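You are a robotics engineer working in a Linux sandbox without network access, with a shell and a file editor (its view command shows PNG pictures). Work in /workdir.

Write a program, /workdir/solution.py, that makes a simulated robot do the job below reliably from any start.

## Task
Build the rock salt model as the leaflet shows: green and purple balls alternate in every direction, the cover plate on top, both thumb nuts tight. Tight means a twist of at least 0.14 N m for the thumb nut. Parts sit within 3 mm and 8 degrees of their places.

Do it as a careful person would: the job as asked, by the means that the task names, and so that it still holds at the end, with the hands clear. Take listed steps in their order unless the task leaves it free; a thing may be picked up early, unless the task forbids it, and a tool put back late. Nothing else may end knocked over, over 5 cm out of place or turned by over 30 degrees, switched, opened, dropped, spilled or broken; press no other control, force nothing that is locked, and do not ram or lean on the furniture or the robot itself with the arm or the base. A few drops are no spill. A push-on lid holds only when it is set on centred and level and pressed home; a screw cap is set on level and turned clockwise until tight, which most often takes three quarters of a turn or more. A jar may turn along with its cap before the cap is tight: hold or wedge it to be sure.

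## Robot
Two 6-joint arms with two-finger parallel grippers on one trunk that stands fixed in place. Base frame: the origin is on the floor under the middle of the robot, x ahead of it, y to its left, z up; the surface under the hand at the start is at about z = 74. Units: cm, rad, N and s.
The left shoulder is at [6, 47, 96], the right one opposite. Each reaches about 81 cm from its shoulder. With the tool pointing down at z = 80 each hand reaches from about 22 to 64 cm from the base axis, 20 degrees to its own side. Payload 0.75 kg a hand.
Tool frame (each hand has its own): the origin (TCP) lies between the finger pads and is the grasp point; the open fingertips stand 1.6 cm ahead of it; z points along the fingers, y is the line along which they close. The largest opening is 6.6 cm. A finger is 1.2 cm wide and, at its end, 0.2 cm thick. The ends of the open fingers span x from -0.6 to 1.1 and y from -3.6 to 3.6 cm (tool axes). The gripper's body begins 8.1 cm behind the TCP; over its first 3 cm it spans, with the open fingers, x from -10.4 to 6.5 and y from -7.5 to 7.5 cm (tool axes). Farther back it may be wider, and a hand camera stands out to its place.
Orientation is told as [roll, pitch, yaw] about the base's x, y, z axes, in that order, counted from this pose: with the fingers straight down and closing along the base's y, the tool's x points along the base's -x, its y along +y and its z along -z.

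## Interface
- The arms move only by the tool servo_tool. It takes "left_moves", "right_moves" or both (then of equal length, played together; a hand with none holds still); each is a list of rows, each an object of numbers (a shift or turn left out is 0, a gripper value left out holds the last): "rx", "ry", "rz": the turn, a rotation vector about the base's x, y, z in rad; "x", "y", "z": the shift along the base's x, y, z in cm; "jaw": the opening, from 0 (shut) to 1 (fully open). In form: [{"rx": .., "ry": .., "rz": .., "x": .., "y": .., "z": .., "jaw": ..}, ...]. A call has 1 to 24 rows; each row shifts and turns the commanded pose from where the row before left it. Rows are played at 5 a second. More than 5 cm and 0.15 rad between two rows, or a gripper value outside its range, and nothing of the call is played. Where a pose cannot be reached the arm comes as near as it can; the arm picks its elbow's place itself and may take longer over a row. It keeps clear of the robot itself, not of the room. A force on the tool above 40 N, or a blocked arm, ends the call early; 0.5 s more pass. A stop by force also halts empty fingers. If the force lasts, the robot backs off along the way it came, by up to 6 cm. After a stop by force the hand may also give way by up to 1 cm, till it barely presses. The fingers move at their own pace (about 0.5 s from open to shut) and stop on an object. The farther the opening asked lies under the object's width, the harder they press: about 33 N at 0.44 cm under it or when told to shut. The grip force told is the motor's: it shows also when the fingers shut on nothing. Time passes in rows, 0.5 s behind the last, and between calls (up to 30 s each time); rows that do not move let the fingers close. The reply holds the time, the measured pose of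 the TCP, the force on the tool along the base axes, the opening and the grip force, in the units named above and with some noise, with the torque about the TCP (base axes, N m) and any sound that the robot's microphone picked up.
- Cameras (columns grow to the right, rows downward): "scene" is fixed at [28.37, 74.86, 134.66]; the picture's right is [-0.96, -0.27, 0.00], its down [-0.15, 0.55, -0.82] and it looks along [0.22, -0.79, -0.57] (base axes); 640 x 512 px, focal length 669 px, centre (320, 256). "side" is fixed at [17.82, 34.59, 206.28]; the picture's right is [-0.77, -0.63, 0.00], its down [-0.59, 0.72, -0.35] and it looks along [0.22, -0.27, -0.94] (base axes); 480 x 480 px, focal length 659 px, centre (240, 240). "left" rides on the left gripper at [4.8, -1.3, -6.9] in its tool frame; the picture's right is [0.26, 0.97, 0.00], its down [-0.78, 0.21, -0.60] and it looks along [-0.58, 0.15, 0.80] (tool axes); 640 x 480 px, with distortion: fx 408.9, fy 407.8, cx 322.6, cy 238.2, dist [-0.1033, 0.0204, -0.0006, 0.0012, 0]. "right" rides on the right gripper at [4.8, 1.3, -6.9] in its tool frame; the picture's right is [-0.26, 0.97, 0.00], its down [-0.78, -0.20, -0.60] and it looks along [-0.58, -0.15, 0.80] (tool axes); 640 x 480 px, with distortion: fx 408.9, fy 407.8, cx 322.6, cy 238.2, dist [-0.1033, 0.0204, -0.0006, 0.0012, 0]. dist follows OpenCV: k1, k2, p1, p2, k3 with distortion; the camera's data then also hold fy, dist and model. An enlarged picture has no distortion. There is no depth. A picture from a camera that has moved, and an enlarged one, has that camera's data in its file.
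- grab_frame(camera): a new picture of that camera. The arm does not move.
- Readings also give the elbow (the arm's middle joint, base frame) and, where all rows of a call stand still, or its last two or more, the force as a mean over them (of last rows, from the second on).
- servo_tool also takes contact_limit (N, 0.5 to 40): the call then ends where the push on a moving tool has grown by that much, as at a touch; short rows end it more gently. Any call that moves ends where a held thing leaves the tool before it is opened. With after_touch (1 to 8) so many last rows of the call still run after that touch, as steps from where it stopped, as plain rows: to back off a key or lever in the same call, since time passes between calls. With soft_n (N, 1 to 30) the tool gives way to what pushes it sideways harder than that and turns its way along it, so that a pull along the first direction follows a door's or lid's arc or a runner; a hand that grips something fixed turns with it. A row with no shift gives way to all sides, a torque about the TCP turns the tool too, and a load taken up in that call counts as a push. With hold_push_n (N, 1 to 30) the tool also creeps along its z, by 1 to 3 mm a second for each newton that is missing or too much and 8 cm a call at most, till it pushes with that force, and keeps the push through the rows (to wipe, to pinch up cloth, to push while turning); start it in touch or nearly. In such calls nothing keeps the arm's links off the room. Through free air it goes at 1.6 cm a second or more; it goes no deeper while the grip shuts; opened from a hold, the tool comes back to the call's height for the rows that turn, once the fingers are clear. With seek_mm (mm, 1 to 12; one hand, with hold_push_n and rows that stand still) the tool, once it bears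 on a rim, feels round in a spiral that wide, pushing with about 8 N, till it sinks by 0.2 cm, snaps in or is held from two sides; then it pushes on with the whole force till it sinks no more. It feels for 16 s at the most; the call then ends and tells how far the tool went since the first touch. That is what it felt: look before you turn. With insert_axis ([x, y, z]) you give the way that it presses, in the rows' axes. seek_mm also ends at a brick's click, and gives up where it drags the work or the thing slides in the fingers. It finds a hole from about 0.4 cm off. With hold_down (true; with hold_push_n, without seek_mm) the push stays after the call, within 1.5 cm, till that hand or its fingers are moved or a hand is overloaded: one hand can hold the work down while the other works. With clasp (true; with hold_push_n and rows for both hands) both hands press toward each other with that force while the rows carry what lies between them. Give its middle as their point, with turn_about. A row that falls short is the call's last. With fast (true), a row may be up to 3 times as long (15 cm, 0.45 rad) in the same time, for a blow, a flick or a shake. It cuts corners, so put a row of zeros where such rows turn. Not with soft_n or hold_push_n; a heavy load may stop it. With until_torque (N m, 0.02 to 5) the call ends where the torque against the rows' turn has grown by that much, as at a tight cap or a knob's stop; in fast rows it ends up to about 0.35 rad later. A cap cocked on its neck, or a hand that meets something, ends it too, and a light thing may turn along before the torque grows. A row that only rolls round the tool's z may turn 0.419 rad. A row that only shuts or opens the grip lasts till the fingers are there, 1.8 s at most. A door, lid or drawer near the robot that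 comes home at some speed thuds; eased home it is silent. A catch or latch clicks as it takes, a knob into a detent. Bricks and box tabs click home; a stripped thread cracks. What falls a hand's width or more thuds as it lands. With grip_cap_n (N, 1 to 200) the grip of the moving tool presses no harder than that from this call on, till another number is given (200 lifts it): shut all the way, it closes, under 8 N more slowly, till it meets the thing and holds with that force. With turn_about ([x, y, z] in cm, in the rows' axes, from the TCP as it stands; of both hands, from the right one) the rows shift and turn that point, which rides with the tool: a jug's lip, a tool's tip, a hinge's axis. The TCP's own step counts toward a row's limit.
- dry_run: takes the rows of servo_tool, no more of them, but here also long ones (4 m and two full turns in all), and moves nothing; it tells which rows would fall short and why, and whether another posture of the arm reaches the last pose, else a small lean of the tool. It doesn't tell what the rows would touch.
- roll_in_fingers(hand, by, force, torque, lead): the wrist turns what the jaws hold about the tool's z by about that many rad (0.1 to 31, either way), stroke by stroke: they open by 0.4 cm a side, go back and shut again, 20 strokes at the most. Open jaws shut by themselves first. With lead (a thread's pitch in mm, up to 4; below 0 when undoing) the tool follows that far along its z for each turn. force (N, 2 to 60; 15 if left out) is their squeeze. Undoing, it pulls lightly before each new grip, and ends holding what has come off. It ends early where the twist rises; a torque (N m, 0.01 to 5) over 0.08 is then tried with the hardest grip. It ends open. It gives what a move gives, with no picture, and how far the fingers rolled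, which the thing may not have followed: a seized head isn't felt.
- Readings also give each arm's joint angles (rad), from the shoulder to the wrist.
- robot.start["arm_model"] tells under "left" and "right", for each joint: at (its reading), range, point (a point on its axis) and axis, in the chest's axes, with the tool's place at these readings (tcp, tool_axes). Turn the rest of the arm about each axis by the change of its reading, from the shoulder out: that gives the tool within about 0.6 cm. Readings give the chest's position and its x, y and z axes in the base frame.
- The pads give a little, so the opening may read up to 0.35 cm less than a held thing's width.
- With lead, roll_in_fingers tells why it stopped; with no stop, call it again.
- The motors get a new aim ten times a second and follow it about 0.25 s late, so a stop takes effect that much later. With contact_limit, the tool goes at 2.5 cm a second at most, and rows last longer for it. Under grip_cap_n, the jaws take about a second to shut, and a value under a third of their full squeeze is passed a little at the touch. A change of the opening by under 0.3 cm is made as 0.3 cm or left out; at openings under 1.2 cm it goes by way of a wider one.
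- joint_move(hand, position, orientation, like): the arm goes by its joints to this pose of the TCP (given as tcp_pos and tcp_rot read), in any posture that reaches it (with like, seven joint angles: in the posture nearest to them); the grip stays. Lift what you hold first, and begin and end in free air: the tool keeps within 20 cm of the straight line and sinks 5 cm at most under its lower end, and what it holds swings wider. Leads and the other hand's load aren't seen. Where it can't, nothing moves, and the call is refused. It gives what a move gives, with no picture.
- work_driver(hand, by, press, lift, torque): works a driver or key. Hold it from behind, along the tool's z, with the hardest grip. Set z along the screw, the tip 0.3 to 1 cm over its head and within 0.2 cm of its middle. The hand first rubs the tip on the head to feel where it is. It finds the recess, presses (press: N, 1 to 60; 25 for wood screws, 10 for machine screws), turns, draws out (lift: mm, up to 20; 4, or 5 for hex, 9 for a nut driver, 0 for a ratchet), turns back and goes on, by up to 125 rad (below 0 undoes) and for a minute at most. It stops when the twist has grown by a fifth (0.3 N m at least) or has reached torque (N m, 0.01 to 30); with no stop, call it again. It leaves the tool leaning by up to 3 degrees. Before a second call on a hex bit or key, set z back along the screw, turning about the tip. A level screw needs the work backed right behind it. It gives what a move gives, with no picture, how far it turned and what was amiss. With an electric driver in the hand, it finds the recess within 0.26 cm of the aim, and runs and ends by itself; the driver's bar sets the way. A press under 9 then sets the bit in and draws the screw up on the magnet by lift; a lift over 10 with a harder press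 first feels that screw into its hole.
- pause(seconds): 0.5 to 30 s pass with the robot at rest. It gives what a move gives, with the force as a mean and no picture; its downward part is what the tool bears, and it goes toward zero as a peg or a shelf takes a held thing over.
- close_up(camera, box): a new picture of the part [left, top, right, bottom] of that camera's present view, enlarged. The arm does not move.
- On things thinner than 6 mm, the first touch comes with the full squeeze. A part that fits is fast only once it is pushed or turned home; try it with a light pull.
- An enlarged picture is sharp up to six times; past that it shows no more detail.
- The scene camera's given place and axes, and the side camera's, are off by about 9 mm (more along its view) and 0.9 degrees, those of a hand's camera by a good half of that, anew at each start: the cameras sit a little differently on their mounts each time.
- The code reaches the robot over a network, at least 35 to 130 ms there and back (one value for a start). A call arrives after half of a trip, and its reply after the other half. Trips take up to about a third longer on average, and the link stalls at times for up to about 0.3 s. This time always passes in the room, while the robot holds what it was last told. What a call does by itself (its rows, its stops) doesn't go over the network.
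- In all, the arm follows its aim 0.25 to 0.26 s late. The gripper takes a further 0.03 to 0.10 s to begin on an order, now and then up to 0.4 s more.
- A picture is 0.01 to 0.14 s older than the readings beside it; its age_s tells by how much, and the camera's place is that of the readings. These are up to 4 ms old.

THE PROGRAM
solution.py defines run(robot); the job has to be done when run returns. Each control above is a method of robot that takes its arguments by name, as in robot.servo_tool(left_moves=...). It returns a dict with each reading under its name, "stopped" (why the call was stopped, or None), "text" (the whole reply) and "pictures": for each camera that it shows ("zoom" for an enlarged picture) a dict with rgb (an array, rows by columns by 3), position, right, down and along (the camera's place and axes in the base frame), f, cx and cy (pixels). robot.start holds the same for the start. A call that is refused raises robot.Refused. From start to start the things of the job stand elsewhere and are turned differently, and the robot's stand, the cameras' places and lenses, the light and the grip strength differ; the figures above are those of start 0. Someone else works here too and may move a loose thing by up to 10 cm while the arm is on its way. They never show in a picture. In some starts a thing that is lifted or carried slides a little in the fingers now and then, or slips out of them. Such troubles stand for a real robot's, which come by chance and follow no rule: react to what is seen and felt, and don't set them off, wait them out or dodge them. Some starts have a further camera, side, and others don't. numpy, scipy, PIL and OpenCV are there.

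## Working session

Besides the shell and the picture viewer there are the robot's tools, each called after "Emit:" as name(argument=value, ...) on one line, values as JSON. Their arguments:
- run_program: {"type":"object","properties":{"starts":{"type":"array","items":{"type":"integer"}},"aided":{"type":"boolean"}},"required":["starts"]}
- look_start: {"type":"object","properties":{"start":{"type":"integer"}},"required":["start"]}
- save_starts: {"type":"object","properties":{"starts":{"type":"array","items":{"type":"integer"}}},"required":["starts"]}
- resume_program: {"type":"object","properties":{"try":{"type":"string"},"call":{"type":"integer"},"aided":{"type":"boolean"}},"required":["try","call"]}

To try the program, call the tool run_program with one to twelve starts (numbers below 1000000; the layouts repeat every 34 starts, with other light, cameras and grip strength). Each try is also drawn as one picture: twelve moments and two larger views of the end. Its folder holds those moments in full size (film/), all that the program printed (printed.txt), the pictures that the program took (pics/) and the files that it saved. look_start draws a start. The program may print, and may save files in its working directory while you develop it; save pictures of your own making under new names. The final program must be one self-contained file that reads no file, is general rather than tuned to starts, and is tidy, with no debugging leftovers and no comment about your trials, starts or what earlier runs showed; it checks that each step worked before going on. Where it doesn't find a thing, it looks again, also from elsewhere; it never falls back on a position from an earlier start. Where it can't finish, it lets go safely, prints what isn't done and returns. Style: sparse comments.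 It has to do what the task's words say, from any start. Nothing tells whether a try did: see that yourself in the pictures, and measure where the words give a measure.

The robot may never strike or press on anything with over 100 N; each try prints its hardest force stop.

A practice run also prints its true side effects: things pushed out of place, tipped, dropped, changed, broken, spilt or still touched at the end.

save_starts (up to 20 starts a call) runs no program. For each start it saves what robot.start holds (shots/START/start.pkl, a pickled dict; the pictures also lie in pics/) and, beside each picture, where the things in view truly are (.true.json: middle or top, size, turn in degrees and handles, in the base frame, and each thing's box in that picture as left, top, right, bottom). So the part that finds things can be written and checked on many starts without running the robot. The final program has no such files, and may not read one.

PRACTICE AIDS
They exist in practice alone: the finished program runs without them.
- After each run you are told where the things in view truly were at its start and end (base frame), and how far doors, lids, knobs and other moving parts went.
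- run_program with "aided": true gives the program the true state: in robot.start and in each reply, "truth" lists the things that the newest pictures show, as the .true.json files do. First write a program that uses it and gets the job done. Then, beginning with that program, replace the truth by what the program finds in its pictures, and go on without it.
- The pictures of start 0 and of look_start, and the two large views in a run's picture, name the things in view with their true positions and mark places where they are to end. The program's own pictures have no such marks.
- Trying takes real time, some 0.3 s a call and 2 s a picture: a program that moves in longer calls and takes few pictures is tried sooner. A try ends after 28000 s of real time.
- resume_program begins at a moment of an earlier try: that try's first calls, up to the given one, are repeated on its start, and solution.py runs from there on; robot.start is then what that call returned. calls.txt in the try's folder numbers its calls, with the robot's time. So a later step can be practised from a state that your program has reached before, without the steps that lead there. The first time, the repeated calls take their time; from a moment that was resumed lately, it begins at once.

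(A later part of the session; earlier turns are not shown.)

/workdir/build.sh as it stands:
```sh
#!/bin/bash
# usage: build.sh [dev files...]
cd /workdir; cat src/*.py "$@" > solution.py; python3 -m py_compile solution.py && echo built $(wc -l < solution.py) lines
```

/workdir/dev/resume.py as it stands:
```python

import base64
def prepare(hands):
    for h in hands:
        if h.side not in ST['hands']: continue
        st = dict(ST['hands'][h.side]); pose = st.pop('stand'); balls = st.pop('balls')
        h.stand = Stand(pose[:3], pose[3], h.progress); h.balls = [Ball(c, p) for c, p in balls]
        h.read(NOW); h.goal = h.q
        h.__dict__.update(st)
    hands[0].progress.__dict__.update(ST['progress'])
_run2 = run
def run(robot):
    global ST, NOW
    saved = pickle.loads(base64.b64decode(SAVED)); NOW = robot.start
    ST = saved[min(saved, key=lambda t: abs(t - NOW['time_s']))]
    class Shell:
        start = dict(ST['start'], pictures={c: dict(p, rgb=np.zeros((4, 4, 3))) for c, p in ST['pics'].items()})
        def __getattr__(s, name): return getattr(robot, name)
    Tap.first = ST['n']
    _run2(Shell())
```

```bash
cd /workdir && python3 dev/mkres.py 064_start703:739:703 && ./build.sh dev/hook.py dev/full.py dev/st.py dev/resume.py && wc -l solution.py
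```

```text
built 1772 lines
1772 solution.py
```

Emit:
resume_program(try="063_start703", call=739, aided=true)

```text
start 703: the program ran to its end; ended at 1783 s after 342 calls; force stops 0; side effects: none; picture: runs/065_start703/film.png
truly, at the start (base frame, cm): sodium ball middle [56.5, -16.9, 76.3], turned -81.0 degrees; sodium ball middle [51.3, -23.8, 76.3], turned -81.0 degrees; chloride ball middle [57.4, -22.8, 77.2], turned -81.0 degrees; chloride ball middle [55.6, -11.0, 77.2], turned -81.0 degrees; sodium ball middle [49.5, -11.9, 76.3], turned -81.0 degrees; sodium ball middle [49.4, 12.5, 76.3], turned -85.0 degrees; chloride ball middle [50.4, -17.8, 77.2], turned -81.0 degrees; chloride ball middle [48.9, 18.5, 77.2], turned -85.0 degrees; sodium ball middle [43.2, 12.0, 76.3], turned -85.0 degrees; sodium ball middle [42.7, 17.9, 76.3], turned -85.0 degrees; chloride ball middle [48.4, 24.4, 77.2], turned -85.0 degrees; chloride ball middle [42.2, 23.9, 77.2], turned -85.0 degrees; cover plate middle [68.2, -23.1, 76.0], turned -100.0 degrees; thumb nut middle [69.3, -16.8, 75.5], turned 80.0 degrees; thumb nut middle [67.1, -29.4, 75.5], turned 80.0 degrees; peg board middle [45.8, 18.2, 75.1], turned -85.0 degrees
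truly, at the end (base frame, cm): sodium ball middle [53.8, 0.4, 83.9], turned -27.0 degrees; sodium ball middle [53.9, 0.5, 77.8], turned -30.0 degrees; chloride ball middle [53.8, 0.4, 80.8], turned -28.0 degrees; chloride ball middle [50.5, 0.0, 83.9], turned -46.0 degrees; sodium ball middle [50.5, 0.0, 80.9], turned -27.0 degrees; sodium ball middle [50.1, 3.3, 83.9], turned -114.0 degrees; chloride ball middle [50.6, -0.1, 77.8], turned -27.0 degrees; chloride ball middle [53.4, 3.7, 83.9], turned -119.0 degrees; sodium ball middle [53.4, 3.8, 80.9], turned -119.0 degrees; sodium ball middle [50.1, 3.3, 77.8], turned -120.0 degrees; chloride ball middle [50.1, 3.3, 80.8], turned -122.0 degrees; chloride ball middle [53.5, 3.8, 77.8], turned -119.0 degrees; cover plate middle [51.9, 1.9, 86.3], turned 8.0 degrees; thumb nut middle [53.4, 3.7, 87.4], turned 38.0 degrees; thumb nut middle [50.6, 0.0, 87.4], turned 65.0 degrees; peg board middle [53.0, -17.9, 75.1], turned -80.0 degrees
The rock salt model is built.
```

```bash
cd /workdir && grep -n -E "locate|pick|plan nut|sight_load|spot_nut|thread|nip_up|tighten" runs/065_start703/log.txt | head -40
```

```text
3:  #744 r spot_nut (array([ 67.5 , -25.13,  75.74]), 0, 97) T[67.6, -25.3, 75.5] y87 t0
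4:  #744 r plan nut (-1, -1) [ 67.5  -25.13  76.24] (-9,31) (46,31)
5:  #746 r locate True [ 67.52 -25.13  76.24] T[67.6, -25.3, 75.5] y87 t0 miss [-1.89  0.4   4.13] F [0.2 0.5 3.5]
6:  #753 r locate True [ 67.65 -25.12  76.25] T[67.7, -25.3, 75.5] y87 t0 miss [-0.12 -0.    0.5 ] F [-8.5 -4.   7.2]
7:  #759 r locate True [ 67.79 -25.06  76.27] T[67.8, -25.2, 75.5] y87 t0 miss [-0.14 -0.01  0.51] F [-1.  -1.3  5.9]
8:  #761 r pick True (-9,31) gap 1.99
9:  #764 r sight_load True grip [ 0.43 -0.01  1.19] lean [0.42 0.66] q 0.95 gap 1.99 at [-1.36 -1.83 15.04] T[50.0, -0.8, 90.0] y145 t1
13:  #771 r sight_load True grip [ 0.44 -0.    1.16] lean [ 0.27 -0.23] q 0.84 gap 1.99 at [-1.89 -1.71 14.5 ] T[50.4, 0.0, 89.5] y145 t1
15:  #779 r sight_load True grip [0.44 0.01 1.21] lean [-0.43  1.  ] q 0.93 gap 1.99 at [-1.73 -1.52 13.96] T[50.5, 0.2, 88.9] y145 t1
17:  #786 r sight_load True grip [0.45 0.   1.19] lean [ 0.32 -0.2 ] q 0.92 gap 1.99 at [-1.82 -1.64 14.08] T[50.4, 0.1, 89.0] y145 t0
19:  #790 r sight_load True grip [ 0.42 -0.01  1.21] lean [-0.64  0.  ] q 0.93 gap 1.99 at [-1.73 -1.61 13.98] T[50.5, 0.1, 89.0] y145 t0
21:  #793 r sight_load True grip [ 0.43 -0.01  1.2 ] lean [-0.27  0.04] q 0.95 gap 1.99 at [-1.68 -1.7  12.92] T[50.6, 0.0, 87.9] y145 t0
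22:  #795 r thread True
23:#795 CHECK r tighten ((-1, -1),)
24:#795 r tighten ((-1, -1), 31)
53:#1054 r nip_up [94, 30]
54:  #1065 r nip_up (True, [71, 30])
55:#1065 r nip_up [71, 30]
56:  #1078 r nip_up (True, [57, 30])
57:  #1080 r tighten (True, 'T[50.6, 0.0, 87.4] y65 t0')
```

```bash
cd /workdir && ./build.sh && cat src/10_arm.py src/20_view.py
```

```text
built 1642 lines
"""Builds the rock salt model: twelve balls, the cover plate and two thumb nuts. Units: cm, rad, N."""
import contextlib
import itertools

import cv2
import numpy as np
from scipy.spatial.transform import Rotation

DEG = np.pi / 180
UP = np.array([0., 0., 1.])
TOOL_DOWN = np.diag([-1., 1., -1.])
MAX_GAP = 6.6


class Failed(Exception):
    pass


def unit(v):
    v = np.asarray(v, float)
    return v / (np.linalg.norm(v, axis=-1, keepdims=True) + 1e-12)


def norm(v):
    return np.linalg.norm(v, axis=-1)


def rot(vector):
    return Rotation.from_rotvec(vector).as_matrix()


def rotvec(matrix):
    return Rotation.from_matrix(matrix).as_rotvec()


def wrap(angle, period=2 * np.pi):
    return (angle + period / 2) % period - period / 2


def heading(azimuth):
    return np.array([np.cos(azimuth), np.sin(azimuth), 0.])


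def azimuth_of(v):
    return np.arctan2(v[1], v[0])


def attitude(azimuth, tilt):
    """Tool axes with a level closing line and the fingers leaning from straight down toward azimuth."""
    return rot(UP * azimuth) @ rot([0, -tilt, 0]) @ TOOL_DOWN


def eased(count):
    """Shares of a way that is begun and ended gently."""
    return (1 - np.cos(np.linspace(0, np.pi, count + 1)[1:])) / 2


def apply(matrix, vector):
    return (matrix @ vector[..., None])[..., 0]


def solve(residuals, x, robust, rounds=12):
    """Least squares in which the first `robust` residuals may be outliers."""
    for turn in range(rounds):
        r = residuals(x)
        J = np.array([residuals(x + step) - r for step in np.eye(len(x)) * 1e-5]).T / 1e-5
        weights = np.ones(len(r))
        scale = max(1.5, 2 * np.median(np.abs(r[:robust]))) * max(1, 4 - turn)
        weights[:robust] = 1 / (1 + (r[:robust] / scale) ** 2)
        step = np.linalg.solve(J.T @ (J * weights[:, None]), J.T @ (weights * r))
        x = x - step
        if turn > 2 and np.abs(J @ step).max() < .05:
            break
    return x


class Arm:
    """One arm. Poses are true ones: the joint readings corrected by the calibration `cal`."""

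    JOINTS = [0, 1, 3, 4, 5, 6]
    SLACK = np.array([4.5, 14, 8, 3.5, 2.5, 3.5]) * 1e-3
    RUN_UP = np.array([5, 8, 9, 12, 12, 14]) * 1e-3
    # joint offsets, sag of three joints, shift and lean of the base, shift and turn of the camera
    CAL_SIGMA = np.r_[[.03] * 3, [.05] * 3, .012, .006, .004, [.3] * 3, [.003] * 2, [.6] * 3, [.008] * 3]

    def __init__(self, robot, side):
        self.robot, self.side = robot, side
        start = robot.start
        model = start["arm_model"][side]
        chest, origin = np.array(start["chest axes"]).T, np.array(start["chest position"])
        self.zero = np.array(model["at"])[self.JOINTS]
        self.axes = unit(np.array(model["axis"])[self.JOINTS] @ chest.T)
        self.points = np.array(model["point"])[self.JOINTS] @ chest.T + origin
        self.home = chest @ model["tcp"] + origin, rot(rotvec(chest @ np.array(model["tool_axes"]).T))
        self.shoulder = self.points[1]
        self.sign = np.sign(self.shoulder[1])
        self.cal = np.zeros(len(self.CAL_SIGMA))
        self.drag, self.knocks = np.zeros(6), 0
        self.read(start)
        self.goal = self.q
        camera = View(start["pictures"][side])
        p, R = self.forward(self.q)
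        self.mount = R.T @ (camera.p - p), R.T @ camera.R

    def forward(self, q, jacobian=False):
        q = np.asarray(q, float)
        R, t = np.eye(3), np.zeros(3)
        axes, points = [], []
        for i, (axis, point) in enumerate(zip(self.axes, self.points)):
            axes.append(R @ axis)
            points.append(R @ point + t)
            turn = rot((q[..., i] - self.zero[i])[..., None] * axis)
            t = t + apply(R, point - turn @ point)
            R = R @ turn
        p, R = R @ self.home[0] + t, R @ self.home[1]
        if not jacobian:
            return p, R
        return p, R, np.r_[np.cross(axes, p - np.array(points)).T, np.array(axes).T]

    def true(self, q, cal=None):
        cal = self.cal if cal is None else cal
        q = np.asarray(q, float)
        pitch = np.cumsum(q[..., [1, 2, 4]], axis=-1)
        sag = np.zeros_like(q)
        sag[..., 4] = np.cos(pitch[..., 2] - 1.57)
        sag[..., 2] = .8 * np.cos(pitch[..., 1] - 1.57) + .3 * sag[..., 4]
        sag[..., 1] = .5 * np.sin(pitch[..., 0] + .2) + .6 * sag[..., 2]
        p, R = self.forward(q + cal[:6] + sag * [0, cal[6], cal[7], 0, cal[8], 0])
        lean = rot(np.r_[cal[12:14], 0])
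        return (p - self.shoulder) @ lean.T + self.shoulder + cal[9:12], lean @ R

    def eye(self, cal=None):
        """The hand camera's place and axes in the tool frame."""
        cal = self.cal if cal is None else cal
        return self.mount[0] + cal[14:17], self.mount[1] @ rot(cal[17:20])

    def inverse(self, p, R, q=None, model=None):
        q = np.array(self.q if q is None else q)
        for _ in range(40):
            at, axes = (model or self.true)(q)
            J = self.forward(q, True)[2] * np.array([1, 1, 1, 20, 20, 20])[:, None]
            miss = np.r_[p - at, 20 * rotvec(R @ axes.T)]
            if norm(miss) < 2e-3:
                break
            step = np.linalg.solve(J.T @ J + .02 * np.eye(6), J.T @ miss)
            q += step * min(1, .3 / (np.abs(step).max() + 1e-12))
        return q

    def stretch(self, p, R):
        return norm(p - 20 * R[:, 2] - self.shoulder)

    def within_reach(self, p, R):
        while self.stretch(p, R) > 58:
            p = p + .3 * unit(self.shoulder - p + 20 * R[:, 2])
        return p

    def bearing(self, p):
        return azimuth_of(p - self.shoulder)

    def read(self, reply):
        side = self.side
        self.reply = reply
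        R = Rotation.from_euler("xyz", reply[side + "_tcp_rot"]).as_matrix() @ TOOL_DOWN
        joints = np.array(reply[side + "_joint angles"])[self.JOINTS]
        self.q = self.inverse(np.array(reply[side + "_tcp_pos"]), R, joints, self.forward)
        self.gap = reply[side + "_finger_gap"]
        self.force, self.torque = np.array(reply[side + "_contact_force"]), np.array(reply[side + "_ft_torque"])

    def pose(self):
        return self.true(self.q)

    def learn(self, share):
        """Has the next move make up for this share of the last one's miss."""
        self.goal = self.goal + share * (self.q - self.goal)

    def follow(self, path, gap=None, hold=False, learn=1.):
        """Moves along the joint readings `path`, each aim ahead by its joint's dead band. Returns why it stopped."""
        self.learn(learn)
        aims, last = [self.goal + self.drag], self.goal
        for q in path:
            moves = (np.abs(q - last) > 1.5e-3) & (not hold)
            self.drag = np.where(moves, np.sign(q - last) * self.SLACK, self.drag)
            last = np.where(moves, q, last)
            aims.append(q + self.drag)
        self.goal = path[-1]
        p, R = self.forward(np.array(aims))
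        rows = []
        for i in range(len(path)):
            step = np.r_[p[i + 1] - p[i], rotvec(R[i + 1] @ R[i].T)]
            parts = int(max(norm(step[:3]) / 4.9, norm(step[3:]) / .147)) + 1
            rows += [dict(zip(("x", "y", "z", "rx", "ry", "rz"), (step / parts).tolist())) for _ in range(parts)]
        if gap is not None:
            rows[0]["jaw"] = float(np.clip(gap / MAX_GAP, 0, 1))
        for i in range(0, len(rows), 24):
            self.read(self.robot.servo_tool(**{self.side + "_moves": rows[i:i + 24]}))
            if self.reply["stopped"]:
                self.goal, self.drag = self.q, np.zeros(6)
                self.knocks += "held thing" not in self.reply["stopped"]
                if self.knocks > 2:
                    self.knocks = 0
                    raise Failed(f"the {self.side} arm keeps running into something")
                return self.reply["stopped"]

    def jaws(self, gap, force=None):
        options = {"grip_cap_n": force} if force else {}
        rows = [{"jaw": float(np.clip(gap / MAX_GAP, 0, 1))}]
        self.read(self.robot.servo_tool(**{self.side + "_moves": rows}, **options))

    def posture(self, p, R):
        """Joint readings for a pose, with the wrist bent forward."""
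        azimuth = self.bearing(p - 20 * R[:, 2])
        waist = self.zero[0] + self.axes[0, 2] * (azimuth - self.bearing(self.home[0]))
        wrist = self.inverse(p - 20 * R[:, 2] - 20 * UP, attitude(azimuth, 0), [waist, .5, 1.6, 0, 1, 0])
        forearm = self.true(wrist * [1, 1, 1, 0, 0, 0])[1]
        bend = forearm.T @ R[:, 2]
        roll = np.arctan2(-bend[1], bend[0]) * np.sign(self.axes[3] @ (self.points[4] - self.points[2]))
        q = self.inverse(p, R, np.r_[wrist[:3], -roll, np.arccos(min(bend[2], 1)), roll])
        q[[3, 5]] = wrap(q[[3, 5]])
        return q

    def line(self, p, R, start=None, pace=3.):
        """Joint readings along a straight move that eases in and out. The wrist's joints turn evenly."""
        q = first = self.q if start is None else start
        last = self.posture(p, R)
        p0, R0 = self.true(first)
        rows = max(norm(p - p0) / pace, norm(rotvec(R @ R0.T)) / .13, np.abs(last - first).max() / .2)
        path = []
        for t in eased(int(1.4 * rows) + 2):
            q = first + t * (last - first)
            for _ in range(3):
                J = self.forward(q, True)[2][:3, :3]
                q[:3] += np.linalg.solve(J.T @ J + .1 * np.eye(3), J.T @ (p0 + t * (p - p0) - self.true(q)[0]))
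            path.append(q)
        return path

    def move(self, p, R=None, pace=3.):
        R = self.pose()[1] if R is None else R
        return self.follow(self.line(self.within_reach(p, R), R, pace=pace))

    def line_up(self, grip, goal, R, tolerance, tries=8):
        """Brings the tool's point `grip` to `goal`, every joint arriving the way it goes on when the tool sinks."""
        q = self.posture(goal - R @ grip, R)
        way = np.where(self.posture(goal - R @ grip - UP, R) - q > -1e-3, 1, -1)
        for attempt in range(tries):
            run_up = [q - way * self.RUN_UP * share for share in (1, 1, 1, .6, .25, 0)]
            self.follow(run_up, learn=(1, .8, .5)[min(attempt, 2)])
            p, axes = self.pose()
            if norm((p + axes @ grip - goal) * [1, 1, .4]) < tolerance:
                break

    def sink(self, depth, pace=.6):
        p, R = self.pose()
        return self.follow(self.line(p - UP * depth, R, pace=pace), hold=True)


class View:
    """A picture with its camera's lens, place `p` and axes `R`."""

    def __init__(self, picture):
        self.image = np.asarray(picture["rgb"], np.float32)
        self.height, self.width = self.image.shape[:2]
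        self.f = picture["f"]
        self.lens = np.array([[self.f, 0, picture["cx"] - .5],
                              [0, picture.get("fy", self.f), picture["cy"] - .5], [0, 0, 1]])
        self.dist = np.array(picture.get("dist", np.zeros(5)), float)
        self.p = np.array(picture["position"], float)
        self.R = rot(rotvec(np.c_[picture["right"], picture["down"], picture["along"]]))

    def rays(self, pixels):
        flat = cv2.undistortPointsIter(np.asarray(pixels, float).reshape(-1, 1, 2), self.lens, self.dist,
                                       None, None, (3, 20, 1e-7)).reshape(-1, 2)
        return unit(np.c_[flat, np.ones(len(flat))])

    def pixels(self, local):
        """Pixels of points in the camera's frame."""
        depth = np.maximum(local[..., 2], 1e-3)
        x, y = local[..., 0] / depth, local[..., 1] / depth
        k1, k2, p1, p2, k3 = self.dist
        r = np.minimum(x * x + y * y, 2.)
        gain = 1 + r * (k1 + r * (k2 + r * k3))
        u = x * gain + 2 * p1 * x * y + p2 * (r + 2 * x * x)
        v = y * gain + p1 * (r + 2 * y * y) + 2 * p2 * x * y
        return np.stack([self.lens[0, 0] * u + self.lens[0, 2], self.lens[1, 1] * v + self.lens[1, 2]], -1)

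    def local(self, points):
        return (np.asarray(points, float) - self.p) @ self.R

    def project(self, points):
        return self.pixels(self.local(points))

    def inside(self, pixels, margin=2):
        u, v = pixels[..., 0], pixels[..., 1]
        return (u > margin) & (v > margin) & (u < self.width - 1 - margin) & (v < self.height - 1 - margin)

    def sample(self, pixels, image=None):
        image = self.image if image is None else image
        grid = np.clip(pixels, -9, 9999).astype(np.float32).reshape(-1, pixels.shape[-2], 2)
        values = cv2.remap(image, grid, None, cv2.INTER_LINEAR, borderMode=cv2.BORDER_REPLICATE)
        return values.reshape(pixels.shape[:-1] + image.shape[2:])

    def across(self, local, tangents):
        """Pixels of edge points and the direction across each edge."""
        pixels = self.pixels(local)
        along = unit(self.pixels(local + .01 * tangents) - pixels)
        return pixels, along[..., ::-1] * [-1, 1]

    def step(self, pixels, normals, width):
        """Change of the log colour across edges."""
        return np.log((self.sample(pixels + width * normals) + 15) / (self.sample(pixels - width * normals) + 15))

    def snap(self, pixels, normals, reach, rising=False):
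        """How far along its normal the strongest edge lies from each pixel, and whether there is one."""
        offsets = np.arange(-reach - 1.5, reach + 1.51, .5)
        lines = pixels + offsets[:, None, None] * normals
        profile = sum(self.sample(lines + k * normals[:, ::-1] * [1, -1]) for k in (-1, 0, 1)) / 3
        slope = profile[2:] - profile[:-2]
        slope = np.maximum(slope.mean(-1), 0) if rising else norm(slope) / 1.7
        offsets = offsets[1:-1, None]
        best = (slope * (1 - .4 * (offsets / (reach + 1)) ** 2)).argmax(0)
        peak = slope[best, np.arange(len(best))]
        weights = np.maximum(slope - .6 * peak, 0) * (np.abs(offsets - offsets[best, 0]) <= 2)
        shift = (weights * offsets).sum(0) / (weights.sum(0) + 1e-9)
        return shift, (peak > 2.5) & (np.abs(shift) < reach) & self.inside(lines[0]) & self.inside(lines[-1])

    def planes(self, pixels, normals):
        """Normals of the planes through the camera that hold the edges at these pixels."""
        return unit(np.cross(self.rays(pixels), self.rays(pixels + normals[:, ::-1] * [1, -1])))
```

```bash
cd /workdir && cat src/25_things.py src/30_balls.py
```

```text
def around(axis, count):
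    first = unit(np.cross(axis, [.1, 1, 0]))
    turn = np.arange(count)[:, None] * 2 * np.pi / count
    return np.cos(turn) * first + np.sin(turn) * np.cross(axis, first)


def segment(a, b, count, margin=.12):
    a, b = np.array(a, float), np.array(b, float)
    return np.c_[a + np.linspace(margin, 1 - margin, count)[:, None] * (b - a), np.tile(unit(b - a), (count, 1))]


def circle(centre, radius, count):
    turn = np.arange(count) * 2 * np.pi / count
    spokes = np.c_[np.cos(turn), np.sin(turn), np.zeros(count)]
    return np.c_[centre + radius * spokes, np.cross(UP, spokes)]


def flanks(foot, height, radius, eye, count):
    """The two sides of an upright cylinder as seen from `eye`."""
    toward = (eye - foot) * [1, 1, 0]
    share = min(radius / norm(toward), 1)
    side = np.cross(UP, unit(toward)) * np.sqrt(1 - share ** 2)
    feet = [foot + radius * (share * unit(toward) + sign * side) for sign in (1, -1)]
    return np.r_[segment(feet[0], feet[0] + UP * height, count, .05),
                 segment(feet[1] + UP * height, feet[1], count, .05)]


def finger_edges(gap):
    """The fingertips' outline in the tool frame; each tangent runs with the finger on the same side."""
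    corners = np.array([[1.527, 1.755, -2], [.815, .193, 1.555], [.815, -.006, 1.555],
                        [-.167, -.006, 1.552], [-1.457, .356, -2]]) + [0, gap / 2, 0]
    edges = np.r_[segment(*corners[:2], 8), segment(*corners[2:4], 6, .15), segment(*corners[3:], 8)]
    return np.r_[edges, edges * [1, -1, 1, -1, 1, -1]]


def limb(centre, radius, eye, count):
    """The outline of a sphere as seen from `eye`."""
    toward, share = unit(eye - centre), radius / norm(eye - centre)
    spokes = around(toward, count)
    return np.c_[centre + radius * (share * toward + np.sqrt(1 - share ** 2) * spokes), np.cross(toward, spokes)]


def facing(edges, centre, eye):
    return unit((edges[:, :3] - centre) * [1, 1, 0]) @ unit((eye - centre) * [1, 1, 0])


def visible(eye, points, spheres):
    rays, distance = unit(points - eye), norm(points - eye)
    free = np.ones(distance.shape, bool)
    for centre, radius in spheres:
        along = rays @ (centre - eye)
        free &= (norm(eye + along[..., None] * rays - centre) > radius + .15) | (along > distance - .05)
        free &= norm(points - centre) > radius - .05
    return free


def axes_of(pose):
    return rot(np.r_[pose[4:], 0]) @ rot(UP * pose[3])


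class Thing:
    """`pose` is its place, its turn and its lean. `rest` is the place's height over the table at the start."""

    MIDDLE = 0.

    def __init__(self, place, turn=0.):
        self.pose = np.r_[place, turn, 0, 0]

    @property
    def p(self):
        return self.pose[:3]

    @property
    def R(self):
        return axes_of(self.pose)

    def put(self, p, R):
        lean = np.cross(UP, R[:, 2])
        lean = unit(lean) * np.arctan2(norm(lean), R[2, 2])
        self.pose = np.r_[p, rotvec(rot(-lean) @ R)[2], lean[:2]]

    def world(self, points):
        return np.asarray(points, float) @ self.R.T + self.p

    def middle(self):
        return self.world(-UP * self.MIDDLE)

    def upright(self):
        return self.R[2, 2] > .92

    def wobble(self):
        """How unsure its lean is at rest."""
        return 1e-4 if abs(self.R[2, 2]) > .9 else .1

    def handle(self):
        """Where the fingertips' lowest corner goes to take it."""
        return self.p - UP * self.depth


class Ball(Thing):
    """Its place is its centre, and its axis is its bore."""

    RADIUS = {"green": 2.04, "purple": 1.195}
    HALF_HEIGHT = {"green": 1.98, "purple": 1.08}
    GRASP_DEPTH = {"green": 1.15, "purple": .78}
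    BOARD = 1.2

    def __init__(self, colour, place):
        super().__init__(place)
        self.colour, self.radius = colour, self.RADIUS[colour]
        self.width, self.under, self.depth = 2 * self.radius, self.HALF_HEIGHT[colour], self.GRASP_DEPTH[colour]
        self.rest = self.BOARD + self.under

    def spheres(self):
        return [(self.p, self.radius)]


class Progress:
    """What is on the stand: the balls' colours on each rod, the plate, and the nuts' heights over the plate."""

    def __init__(self):
        self.stacks = {corner: [] for corner in Stand.CORNERS}
        self.covered = False
        self.nuts = {}
        self.tight = []

    def missing(self):
        counts = {"balls not on their rods": 12 - sum(map(len, self.stacks.values())),
                  "cover plate not on top": 1 - self.covered, "thumb nuts not tight": 2 - len(self.tight)}
        return ", ".join(f"{count} {what}" for what, count in counts.items() if count)


class Stand(Thing):
    """Its place is the middle of the base's top. Threaded rods stand on the diagonal x = y."""

    rest = 1.7
    HALF, PITCH, ROD = 6., 3.355, .243
    COLLAR, COLLAR_HEIGHT = .605, 1.
    THREAD, THREAD_TIP, PLAIN_TIP = 10.75, 12.05, 11.22
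    FIRST_LEVEL, LEVEL, PLATE_TOP = 2.07, 3.07, 11.02
    THREADED, COLLARED = [(1, 1), (-1, -1)], [(-1, 1), (1, -1)]
    CORNERS = THREADED + COLLARED
    STEPS = [(COLLARED, "purple"), (THREADED, "green"), (THREADED, "purple"),
             (COLLARED, "green"), (COLLARED, "purple"), (THREADED, "green")]

    def __init__(self, place, turn, progress):
        super().__init__(place, turn)
        self.progress = progress

    def rod(self, corner, height=0.):
        return np.r_[np.array(corner) * self.PITCH / 2, height]

    def tip(self, corner):
        return self.rod(corner, self.PLAIN_TIP if corner in self.COLLARED else self.THREAD_TIP)

    def balls(self):
        return [(self.rod(corner, self.FIRST_LEVEL + level * self.LEVEL), Ball.RADIUS[colour])
                for corner, stack in self.progress.stacks.items() for level, colour in enumerate(stack)]

    def spheres(self):
        parts = self.balls() + [(self.tip(corner), 1.2) for corner in self.CORNERS]
        parts += Plate(UP * self.PLATE_TOP).spheres() * self.progress.covered
        return [(self.world(centre), radius) for centre, radius in parts]

    def edges(self, eye):
        square = self.HALF * np.array([[1, 1, 0], [-1, 1, 0], [-1, -1, 0], [1, -1, 0]])
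        edges = [segment(a, b, 10) for a, b in zip(square, np.roll(square, -1, 0)) if (eye - a) @ (a + b) < 0]
        edges += [limb(centre, radius, eye, 14) for centre, radius in self.balls()]
        for corner in self.CORNERS:
            foot = self.rod(corner)
            edges.append(flanks(foot + UP * 2, self.THREAD - 2, self.ROD, eye, 14))
            if corner in self.THREADED:
                rim = circle(foot + UP * self.THREAD, self.ROD, 16)
                edges.append(flanks(foot + UP * self.THREAD, 1., self.ROD, eye, 5))
                edges.append(rim[facing(rim, foot, eye) > .6])
            else:
                rim = circle(foot + UP * self.COLLAR_HEIGHT, self.COLLAR, 16)
                edges.append(rim[facing(rim, foot, eye) > -.7])
        edges = np.concatenate(edges)
        edges = edges[visible(eye, edges[:, :3], self.balls())]
        if self.progress.covered:
            plate = Plate(UP * self.PLATE_TOP)
            edges = np.r_[edges[visible(eye, edges[:, :3], plate.spheres())],
                          plate.edges(eye - plate.p) + np.r_[plate.p, 0, 0, 0]]
        for corner, height in self.progress.nuts.items():
            edges = edges[visible(eye, edges[:, :3], Nut(self.rod(corner, self.PLATE_TOP + height)).spheres())]
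        return edges


class Plate(Thing):
    """Its place is the middle of its top."""

    rest, width, under, depth = 2.4, 5.6, .8, .95
    HOLE = .3
    HOLES = np.array([np.r_[corner, 0] for corner in Stand.CORNERS]) * Stand.PITCH / 2

    def spheres(self):
        return [(self.world([x, y, -.4]), .65) for x, y in itertools.product(np.linspace(-2.4, 2.4, 7), repeat=2)]

    def edges(self, eye):
        square = self.width / 2 * np.array([[1, 1, 0], [-1, 1, 0], [-1, -1, 0], [1, -1, 0]])
        edges = [circle(hole, self.HOLE, 12) for hole in self.HOLES]
        for a, b in zip(square, np.roll(square, -1, 0)):
            edges.append(segment(a, b, 12))
            if unit(eye - a) @ unit(a + b) > .15:
                edges.append(segment(a - UP * self.under, b - UP * self.under, 8))
        return np.concatenate(edges)


class Nut(Thing):
    """Its place is the middle of its top."""

    width, under = 2.118, 1.432
    BAND, CHAMFER, BOSS, HOLE, COUNTERSINK, MIDDLE = .905, .1, .8, .282, .38, .5
    BOARD, TURN_DEPTH = .8, .97
    FREE = .55  # how far it drops onto a rod before the thread takes
    # The ways it can lie: upright, upside down, on its band, on band and boss. Its axes and its middle's height.
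    WAYS = [(rot(lean), height) for leans, height in [([np.zeros(3)], .93), ([[3.14, 0, 0]], .5),
                                                      (1.57 * around(UP, 12), 1.06), (1.06 * around(UP, 12), 1.12)]
            for lean in leans]

    def handle(self):
        return self.middle() - UP * (.55 if self.R[2, 2] > -.5 else .2)

    def spheres(self):
        return [(self.world(-UP * .6), 1.25)]

    def edges(self, eye):
        radius = self.width / 2
        edges = [flanks(-UP * self.under, .3, self.BOSS, eye, 4)]
        for depth, size, side in (0, radius - self.CHAMFER, 1), (self.BAND, radius, -1), (self.under, self.BOSS, -1):
            rim, shows = circle(-UP * depth, size, 32), np.sign(side * (eye[2] + depth))
            edges.append(rim[(-shows * facing(rim, np.zeros(3), eye) > .3) | (shows > 0 and size == self.BOSS)])
            if shows > 0 and size < radius:
                edges.append(circle(-UP * depth, self.COUNTERSINK if depth else self.HOLE, 20))
        edges = np.concatenate(edges)
        for depth, size in (self.BAND, radius), (self.under, self.BOSS):
            rays = eye - edges[:, :3]
            way = (-depth - edges[:, 2:3]) / (rays[:, 2:] + 1e-9)
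            beside = norm((edges[:, :3] + way * rays)[:, :2]) > size + .15
            edges = edges[beside | (way[:, 0] < 1e-6) | (way[:, 0] > 1)]
        return np.r_[edges, flanks(-UP * self.BAND, self.BAND - self.CHAMFER, radius, eye, 6)]


def colour_mask(view, colour):
    r, g, b = cv2.split(cv2.GaussianBlur(view.image, (0, 0), 1.))
    if colour == "green":
        return (g - np.maximum(r, b) > .15 * (g + 12)) & (2 * g - r - b > .56 * (g + 12))
    return (b - g > .27 * (b + 12)) & (r - g > .06 * (b + 12)) & (b > r)


def cone(rays):
    """Axis and half angle of the cone through these rays."""
    axis = np.linalg.lstsq(rays, np.ones(len(rays)), rcond=None)[0]
    return unit(axis), np.arccos(min(1 / norm(axis), 1))


def search_ball(view, axis, angle):
    """The cone near a rough one whose outline shows best."""
    spokes = around(axis, 48)
    step = max(.016 * angle, .8 / view.f)
    grid = np.mgrid[-7:8, -7:8, -3:11].reshape(3, -1).T * step
    offsets = np.arange(-15, 22) * step
    lines = view.pixels(axis + np.tan(angle + offsets)[:, None, None] * spokes)
    contrast = norm(view.step(lines, unit(lines[-1] - lines[0]), max(1, step * view.f)))
    contrast = np.minimum(contrast, .45) * view.inside(lines)
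    shifts = grid[:, :2] @ spokes[[0, 12]]
    index = np.rint((shifts @ spokes.T + grid[:, 2:] - offsets[0]) / step).astype(int)
    best = contrast[index, np.arange(48)].mean(1).argmax()
    return unit(axis + shifts[best]), angle + grid[best, 2]


def trace_ball(view, axis, angle, mask):
    """Sets a cone on a ball's outline. Returns it with the share of the outline seen, or None."""
    for reach in (2.5 + .01 * angle * view.f, 2):
        spokes = around(axis, 120)
        pixels = view.pixels(axis + np.tan(angle) * spokes)
        normals = unit(view.pixels(axis + np.tan(angle + .001) * spokes) - pixels)
        shift, good = view.snap(pixels, normals, reach)
        good &= view.sample(pixels - (2 + .2 * angle * view.f) * normals, mask) > .5
        rays, used = view.rays(pixels + shift[:, None] * normals), good
        for limit in (1.5, .9, .6):
            if used.sum() < 25:
                return None
            axis, angle = cone(rays[used])
            used = good & (np.abs(np.arccos(rays @ axis) - angle) < max(limit / view.f, .006 * angle))
    return axis, angle, used.mean()


def rough_cones(view, mask):
    """Cones that fit arcs of a mask's outline."""
    random = np.random.default_rng(0)
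    for contour in cv2.findContours(mask.astype(np.uint8), cv2.RETR_EXTERNAL, cv2.CHAIN_APPROX_NONE)[0]:
        pixels = contour[view.inside(contour[:, 0], 1), 0]
        if len(pixels) < 20:
            continue
        rays = view.rays(pixels)
        for _ in range(5):
            if len(rays) < 20:
                break
            first, spread = random.integers(0, len(rays), (200, 1)), random.integers(5, len(rays) // 3, (200, 1))
            a, b, c = rays[(first + spread * np.arange(3)) % len(rays)].transpose(1, 0, 2)
            axes = unit(np.cross(b - a, c - a))
            axes *= np.sign(axes[:, 2:])
            angles = np.arccos(np.clip((axes * a).sum(1), -1, 1))
            size = angles * view.f
            off = np.abs(np.arccos(np.clip(axes @ rays.T, -1, 1)) - angles[:, None]) * view.f
            hits = off < 1 + .008 * np.minimum(size, 150)[:, None]
            score = hits.sum(1) * ((size > 5) & (angles < .45) & (hits.sum(1) > 1.4 * size))
            if score.max() < 15:
                break
            axis, angle = cone(rays[hits[score.argmax()]])
            rays = rays[rays @ axis < np.cos(angle + 3 / view.f)]
            yield axis, angle


def see_balls(view, colour, expected=None):
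    """Centres, in the camera's frame, of the balls of one colour, each with the share of its outline seen."""
    mask, radius = colour_mask(view, colour), Ball.RADIUS[colour]
    cones, found = list(rough_cones(view, mask)), []
    if expected is not None:
        centres = expected + np.r_[np.zeros((1, 3)), .25 * radius * around(unit(expected), 6)]
        cones += [(unit(centre), np.arcsin(radius / norm(centre))) for centre in centres]
    balls = [trace_ball(view, *search_ball(view, *rough), mask.astype(np.float32)) for rough in cones]
    for axis, angle, share in sorted(filter(None, balls), key=lambda ball: -ball[2]):
        if share > .3 and all(unit(other) @ axis < np.cos(.3 * angle) for other, _ in found):
            found.append((axis * radius / np.sin(angle), share))
    return found
```

```bash
cd /workdir && cat src/40_hand.py; sed -n 278,292p src/50_job.py
```

```text
def marks(points, planes, weight, offset=0.):
    """Rows that each say: this point lies `offset` in front of this plane through the camera."""
    column = np.ones((len(planes), 1))
    return np.c_[column * points, planes, column * offset, column * np.reshape(weight, (-1, 1))]


def misfit(rows, local):
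    return ((rows[:, 3:6] * local).sum(1) - rows[:, 6]) / norm(local) * rows[:, 7]


def ball_marks(view, centre, radius):
    bearing = marks(np.zeros(3), around(unit(centre), 4)[:2], view.f / .4)
    return np.r_[bearing, marks(np.zeros(3), unit(centre)[None], view.f * radius / norm(centre), norm(centre))]


class Hand(Arm):
    """An arm with its camera. It learns its calibration, and where things are, from its own pictures."""

    def __init__(self, robot, side):
        super().__init__(robot, side)
        self.table = 74.
        self.seen = []
        self.load = self.grip = None

    def place_camera(self, view):
        (p, R), (eye, axes) = self.true(view.q), self.eye()
        view.p, view.R = p + R @ eye, R @ axes
        return view

    def look(self, box=None):
        if box is None:
            view = View(self.robot.grab_frame(camera=self.side)["pictures"][self.side])
        else:
            view = View(self.robot.close_up(camera=self.side, box=[int(v) for v in box])["pictures"]["zoom"])
        R = view.R @ self.mount[1].T
        view.q = self.q = self.inverse(view.p - R @ self.mount[0], R, model=self.forward)
        view.gap = self.gap
        if self.load:
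            p, R = self.pose()
            self.load.put(p + R @ self.grip[0], R @ self.grip[1])
        return self.place_camera(view)

    def zoom(self, view, point, width):
        half = width * np.array([.5, .375])
        middle = np.clip(view.project(point), half, [view.width, view.height] - half)
        return self.look(np.r_[middle - half, middle + half])

    def vantage(self, target, azimuth, tilt, distance, roll=0.):
        """The pose from which the camera sees `target` clear of the fingers and their load."""
        R = attitude(azimuth, tilt) @ rot(UP * roll)
        eye, axes = self.eye()
        return target - R @ (eye + distance * axes @ unit([.4 * self.sign if self.load else 0, -.255, 1])), R

    def adjust(self):
        """Fits the calibration, the table's height and the things' places to all that was seen."""
        things = list({id(thing): thing for _, thing, _ in self.seen if thing}.values())
        joints = np.array([q for q, _, _ in self.seen])
        rows = np.concatenate([rows for _, _, rows in self.seen])
        sighting = np.repeat(np.arange(len(self.seen)), [len(rows) for _, _, rows in self.seen])
        owner = np.array([things.index(thing) if thing else -1 for _, thing, _ in self.seen])[sighting]
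        rests = np.array([thing.rest for thing in things])
        before = np.array([thing.pose[:4] for thing in things]).reshape(-1, 4)
        count = len(self.cal)

        def residuals(x):
            cal, table, poses = x[:count], x[count], x[count + 1:].reshape(-1, 4)
            (p, R), (eye, axes) = self.true(joints, cal), self.eye(cal)
            poses0 = np.r_[poses, np.zeros((1, 4))]
            world = apply(rot(poses0[:, 3:] * UP)[owner], rows[:, :3]) + poses0[owner, :3]
            tool = np.where(owner[:, None] < 0, rows[:, :3], ((world - p[sighting])[:, None] @ R[sighting])[:, 0])
            return np.r_[misfit(rows, (tool - eye) @ axes), cal / self.CAL_SIGMA, (table - 74) / .5,
                         (poses[:, 2] - table - rests) / .03, (poses - before).ravel() / 10]

        x = solve(residuals, np.r_[self.cal, self.table, before.ravel()], len(rows))
        self.cal, self.table = x[:count], x[count]
        for thing, pose in zip(things, x[count + 1:].reshape(-1, 4)):
            thing.pose[:4] = pose
        return np.median(np.abs(residuals(x)[:len(rows)]))

    def find_fingers(self, view):
        """Shifts the camera on its mount to where the dark fingers' outline shows best."""
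        edges, (eye, axes) = finger_edges(view.gap), self.eye()
        shifts = np.mgrid[-1.4:1.41:.1, -1.4:1.41:.1, -2.7:2.71:.15].reshape(3, -1).T @ axes.T
        pixels, normals = view.across((edges[:, :3] - eye - shifts[:, None]) @ axes, edges[:, 3:] @ axes)
        shade = view.image.mean(-1) / np.percentile(view.image, 70)
        contrast = view.sample(pixels + 5 * normals, shade) - view.sample(pixels - 5 * normals, shade)
        self.cal[14:17] += shifts[np.clip(contrast, -.1, .5).mean(1).argmax()]

    def note_fingers(self, view):
        edges, (eye, axes) = finger_edges(view.gap), self.eye()
        pixels, normals = view.across((edges[:, :3] - eye) @ axes, edges[:, 3:] @ axes)
        shift, good = view.snap(pixels, normals, 5, rising=True)
        good &= view.step(pixels + shift[:, None] * normals, normals, 3).mean(-1) > .3
        if good.sum() > 20:
            planes = view.planes(pixels + shift[:, None] * normals, normals)
            self.seen.append((view.q, None, marks(edges[good, :3], planes[good], view.f)))

    def spot_balls(self, view, slack):
        """The loose balls that a picture shows, each with its centre in the camera's frame."""
        found = []
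        for colour in Ball.RADIUS:
            for centre, share in see_balls(view, colour):
                ball, ray = Ball(colour, view.p + view.R @ centre), view.R @ centre
                drop = self.table + ball.rest - view.p[2]
                if share > .5 and abs(ray[2] - drop) < slack + .05 * abs(drop):
                    found.append((ball, centre))
        return found

    def sight_ball(self, view, ball, slack):
        """Where a ball is that is about where it was, or None."""
        places = [view.p + view.R @ centre for centre, _ in see_balls(view, ball.colour, view.local(ball.p))]
        return next((place for place in places if norm(place - ball.p) < slack), None)

    def spot_bore(self, view, ball):
        """Turns a ball to where its bore shows as a dark spot. Returns whether it does."""
        toward = unit(view.p - ball.p)
        ways = np.concatenate([np.cos(a) * toward + np.sin(a) * around(toward, 120) for a in np.arange(0, 70, 2) * DEG])
        first = unit(np.cross(ways, [.1, 1, 0]))
        turns = np.arange(12)[:, None, None] * 30 * DEG
        spokes = np.cos(turns) * first + np.sin(turns) * np.cross(ways, first)

        def shade(height, radius):
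            return np.log(view.sample(view.project(ball.p + height * ways + radius * spokes)).sum(-1) + 30)

        score = np.percentile(shade(np.sqrt(ball.radius ** 2 - .4), .63), 25, 0) - shade(ball.under - .13, .17).mean(0)
        if score.max() < .45:
            return False
        bore = ways[score.argmax()] * np.sign(ways[score.argmax(), 2])
        ball.pose[4:] = unit(np.cross(UP, bore))[:2] * np.arccos(bore[2]) * (bore[2] < .99)
        return True

    def note_balls(self, view, balls, slack):
        """Matches the balls in a picture to `balls`, which may all be off by `slack`, and adds the new ones."""
        found = [(ball, centre) for ball, centre in self.spot_balls(view, slack) if norm(centre) < 40]
        shifts = [known.p - ball.p for ball, _ in found for known in balls
                  if known.colour == ball.colour and norm(known.p - ball.p) < slack + 1.5]

        def twin(ball, shift):
            near = [known for known in balls if known.colour == ball.colour and norm(known.p - ball.p - shift) < 2.2]
            return near[0] if near else None

        shift = max(shifts, default=np.zeros(3),
                    key=lambda s: sum(bool(twin(ball, s)) for ball, _ in found) - .1 * norm(s))
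        for ball, centre in found:
            known = twin(ball, shift)
            if not known:
                balls.append(ball)
            self.seen.append((view.q, known or ball, ball_marks(view, centre, ball.radius)))

    def unhidden(self, view, local):
        """Which points, in the camera's frame, are in the picture and not behind a finger."""
        eye, axes = self.eye()
        rays = unit(local)
        free = view.inside(view.pixels(local), 6) & (rays[..., 2] > .6)
        edges = finger_edges(view.gap)[[0, 8, 14, 22, 30, 36]]
        planes = unit(np.cross(edges[:, :3] - eye, edges[:, 3:])) @ axes
        behind = rays @ planes.T < .012
        return free & ~behind[..., :3].all(-1) & ~behind[..., 3:].all(-1)

    def outline(self, view, thing):
        edges = thing.edges((view.p - thing.p) @ thing.R)
        points = thing.world(edges[:, :3])
        spheres = self.load.spheres() if self.load and self.load is not thing else []
        return edges[self.unhidden(view, view.local(points)) & visible(view.p, points, spheres)]

    def search(self, view, thing, span, step, turns=(0,), axes=np.eye(3)):
        """Shifts a thing along two axes and turns it about the third to where its edges show best.

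        Returns their contrast.
        """
        edges = self.outline(view, thing)
        shifts = np.mgrid[-span:span + step / 2:step, -span:span + step / 2:step, 0:1].reshape(3, -1).T @ axes.T
        width = max(1.5, .5 * step * view.f / norm(thing.p - view.p))
        best = 0, thing.p, thing.R
        for turn in turns if len(edges) else ():
            R = rot(axes[:, 2] * turn) @ thing.R
            local = view.local(edges[:, :3] @ R.T + thing.p + shifts[:, None])
            score = np.minimum(norm(view.step(*view.across(local, edges[:, 3:] @ R.T @ view.R), width)), .7).mean(1)
            if score.max() > best[0]:
                best = score.max(), thing.p + shifts[score.argmax()], R
        thing.put(*best[1:])
        return best[0]

    def trace(self, view, thing, reach):
        edges = self.outline(view, thing)
        if len(edges) < 12:
            return np.zeros((0, 8)), 12
        pixels, normals = view.across(view.local(thing.world(edges[:, :3])), edges[:, 3:] @ thing.R.T @ view.R)
        shift, good = view.snap(pixels, normals, reach)
        planes = view.planes(pixels + shift[:, None] * normals, normals)
        return marks(edges[good, :3], planes[good], min(view.f, 600)), len(edges)

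    def fit(self, view, thing, sigma, reaches=(5, 3, 2)):
        """Sets a thing on its edges in a picture. Returns the share of them that agree, and their marks."""
        before, sigma = thing.pose.copy(), np.repeat(sigma, [2, 1, 1, 2])

        def residuals(pose):
            local = view.local(rows[:, :3] @ axes_of(pose).T + pose[:3])
            return np.r_[misfit(rows, local), (pose - before) / sigma]

        for reach in reaches:
            rows, count = self.trace(view, thing, reach)
            if len(rows) < 12:
                return 0., rows
            thing.pose = solve(residuals, thing.pose, len(rows), 5)
        return (np.abs(residuals(thing.pose)[:len(rows)]) < 1).sum() / count, rows

    def sight(self, view, thing, span, sigma, turns=(0,), axes=np.eye(3)):
        """Corrects the pose of a thing that is about where it was. Returns whether it is."""
        before = thing.pose.copy()
        share, pose = self.fit(view, thing, sigma)[0], thing.pose
        for options in [(0,)] + [turns] * (len(turns) > 1):
            if share < .8:
                thing.pose = before.copy()
                self.search(view, thing, span, span / 10, options, axes)
                self.search(view, thing, span / 8, span / 40, axes=axes)
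                other = self.fit(view, thing, sigma)[0]
                if other >= share + .08 or share < .5 <= other:
                    share, pose = other, thing.pose
        thing.pose = pose if share >= .5 else before
        return share >= .5

    def top_view(self, view, height, scale):
        """The picture laid onto a level plane: its points, their log colours and which of them show."""
        points = np.mgrid[25:85:scale, -45:45:scale, height:height + .5][..., 0].transpose(1, 2, 0)
        local = view.local(points)
        shown = self.unhidden(view, local) & (norm(local) < 50)
        shown &= visible(view.p, points, self.load.spheres() if self.load else [])
        return points, np.log(view.sample(view.pixels(local)) + 10), shown

    def spot_stand(self, view, progress):
        """Looks for the dark square of the base, then for the turn at which collars, threads and balls fit."""
        points, colours, shown = self.top_view(view, self.table + Stand.rest, .2)
        if not shown.any():
            return None
        r, g, b = cv2.GaussianBlur(colours, (0, 0), 1.5).transpose(2, 0, 1)
        green = g - (r + b) / 2
        dark = (g < np.median(g[shown]) - .12) & (green < np.percentile(green[shown], 70) - .07)
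        balls = (colour_mask(view, "green") | colour_mask(view, "purple")).astype(np.float32)
        shown &= view.sample(view.project(points), balls) < .5
        votes = np.where(shown, np.where(dark, 1, -1), 0).astype(np.float32)
        offsets = np.mgrid[-10:10.1:.2, -10:10.1:.2].transpose(1, 2, 0)
        best = .2, None, None
        for turn in np.arange(-45, 45, 5) * DEG:
            reach = np.abs(offsets @ rot(UP * turn)[:2, :2]).max(-1)
            kernel = (reach < Stand.HALF) * 1. - ((reach > Stand.HALF + .4) & (reach < Stand.HALF + 2))
            score = cv2.filter2D(votes, -1, kernel / np.abs(kernel).sum(), borderType=cv2.BORDER_CONSTANT)
            if score.max() > best[0]:
                best = score.max(), points[np.unravel_index(score.argmax(), score.shape)], turn
        if best[1] is None:
            return None
        found = []
        for quarter in (0, np.pi / 2):
            stand = Stand(best[1], best[2] + quarter, progress)
            self.search(view, stand, .9, .1, np.arange(-4, 5) * DEG)
            self.search(view, stand, .2, .03)
            share = self.fit(view, stand, [1, .3, .1, 1e-4])[0]
            found.append((self.search(view, stand, 0, .01), share, stand))
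        _, share, stand = max(found, key=lambda item: item[0])
        return stand if share > .55 else None

    def spots(self, view, height, measure, inner, outer, least):
        """Points on a level plane at which `measure` of the log colours stands out, the clearest first."""
        points, colours, shown = self.top_view(view, height, .1)
        reach = norm(np.mgrid[-2.5:2.51:.1, -2.5:2.51:.1].transpose(1, 2, 0))
        middle, ring = reach < inner, (reach >= outer[0]) & (reach < outer[1])
        score = cv2.filter2D(measure(*cv2.split(colours)), -1, middle / middle.sum() - ring / ring.sum()) * shown
        peaks = (score > least) & (score == cv2.dilate(score, np.ones((int(14 * outer[1]) | 1,) * 2)))
        return points[peaks][np.argsort(-score[peaks])]

    def spot_plate(self, view):
        holes = self.spots(view, self.table + Plate.rest, lambda r, g, b: -g, .18, (.45, .8), .35)[:40]
        rings = view.project(holes[:, None] + .6 * around(UP, 12))
        holes = holes[view.sample(rings)[..., 2].mean(1) > 1.2 * np.median(view.image)] if len(holes) else holes
        best = .7, None
        for a, b in itertools.permutations(holes[:12], 2):
            scale = Stand.PITCH / norm(b - a)
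            if .93 < scale < 1.13:
                centre = view.p + ((a + b + np.cross(UP, b - a)) / 2 - view.p) * scale
                plate = Plate(centre, wrap(azimuth_of(b - a), np.pi / 2))
                if self.search(view, plate, .2, .05) > .25:
                    share = self.fit(view, plate, [.5, .5, .1, 1e-4])[0]
                    best = max(best, (share, plate), key=lambda item: item[0])
        return best[1]

    def spot_brass(self, view, height):
        """Places near a level plane of brass-coloured things the size of a nut."""
        def yellow(r, g, b):
            return np.minimum(r, g) - b

        return [point for point in self.spots(view, height, yellow, .9, (1.5, 2.2), .15)[:12]
                if np.median(yellow(*np.log(view.sample(view.project(point + .6 * around(UP, 12))) + 10).T)) > .48]

    def spot_nut(self, view, point, floors):
        """Makes out a nut in line with `point` that lies, any way up, at about one of these heights."""
        found, ray = [], point - view.p
        for axes, height in Nut.WAYS:
            guesses = []
            for floor in floors:
                nut = Nut(point)
                nut.put(view.p + ray * (floor + height - view.p[2]) / ray[2] + axes[:, 2] * Nut.MIDDLE, axes)
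                guesses.append((self.search(view, nut, .8, .08), nut))
            nut = max(guesses, key=lambda guess: guess[0])[1]
            self.search(view, nut, .09, .03)
            share = self.fit(view, nut, [.3, .3, 1e-4, nut.wobble()])[0]
            found.append((self.search(view, nut, 0, .01), share, nut))
        contrast, share, nut = max(found, key=lambda item: item[0] * item[1])
        return nut if share > .55 and contrast > .25 else None
        pose.put(np.zeros(3), R @ self.grip[1])
        square = wrap(self.stand.pose[3] - pose.pose[3], np.pi / 2) if isinstance(self.load, Plate) else 0
        return (self.stand.world(self.stand.tip(corner)) + UP * self.load.under,
                rot(UP * square) @ rot(-np.r_[pose.pose[4:], 0]) @ R)

    def insert(self, entry):
        """Lowers the load onto the tip, step by step as it goes in. Returns whether it is on."""
        load = self.load
        room = Nut.FREE if isinstance(load, Nut) else 1.
        for _ in range(3):
            self.sink(load.p[2] - entry[2] + room + .1, .4)
            if not self.sight_load(self.look()):
                return False
            off, depth = (entry - load.p) * [1, 1, 0], entry[2] - load.p[2]
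            if depth > .6 * room and norm(off) < .6:
```

```bash
cd /workdir && ./build.sh && awk 'length>120' solution.py | wc -l && grep -n -E "open\(|pickle|truth|log\.txt" solution.py; python3 -m pyflakes solution.py 2>/dev/null; cp solution.py dev/solution_066.py && rm -rf dev/src_066 && cp -r src dev/src_066 && md5sum solution.py
```

```text
built 1642 lines
0
122ed2d74d71552f106ace31b613c69f  solution.py
```

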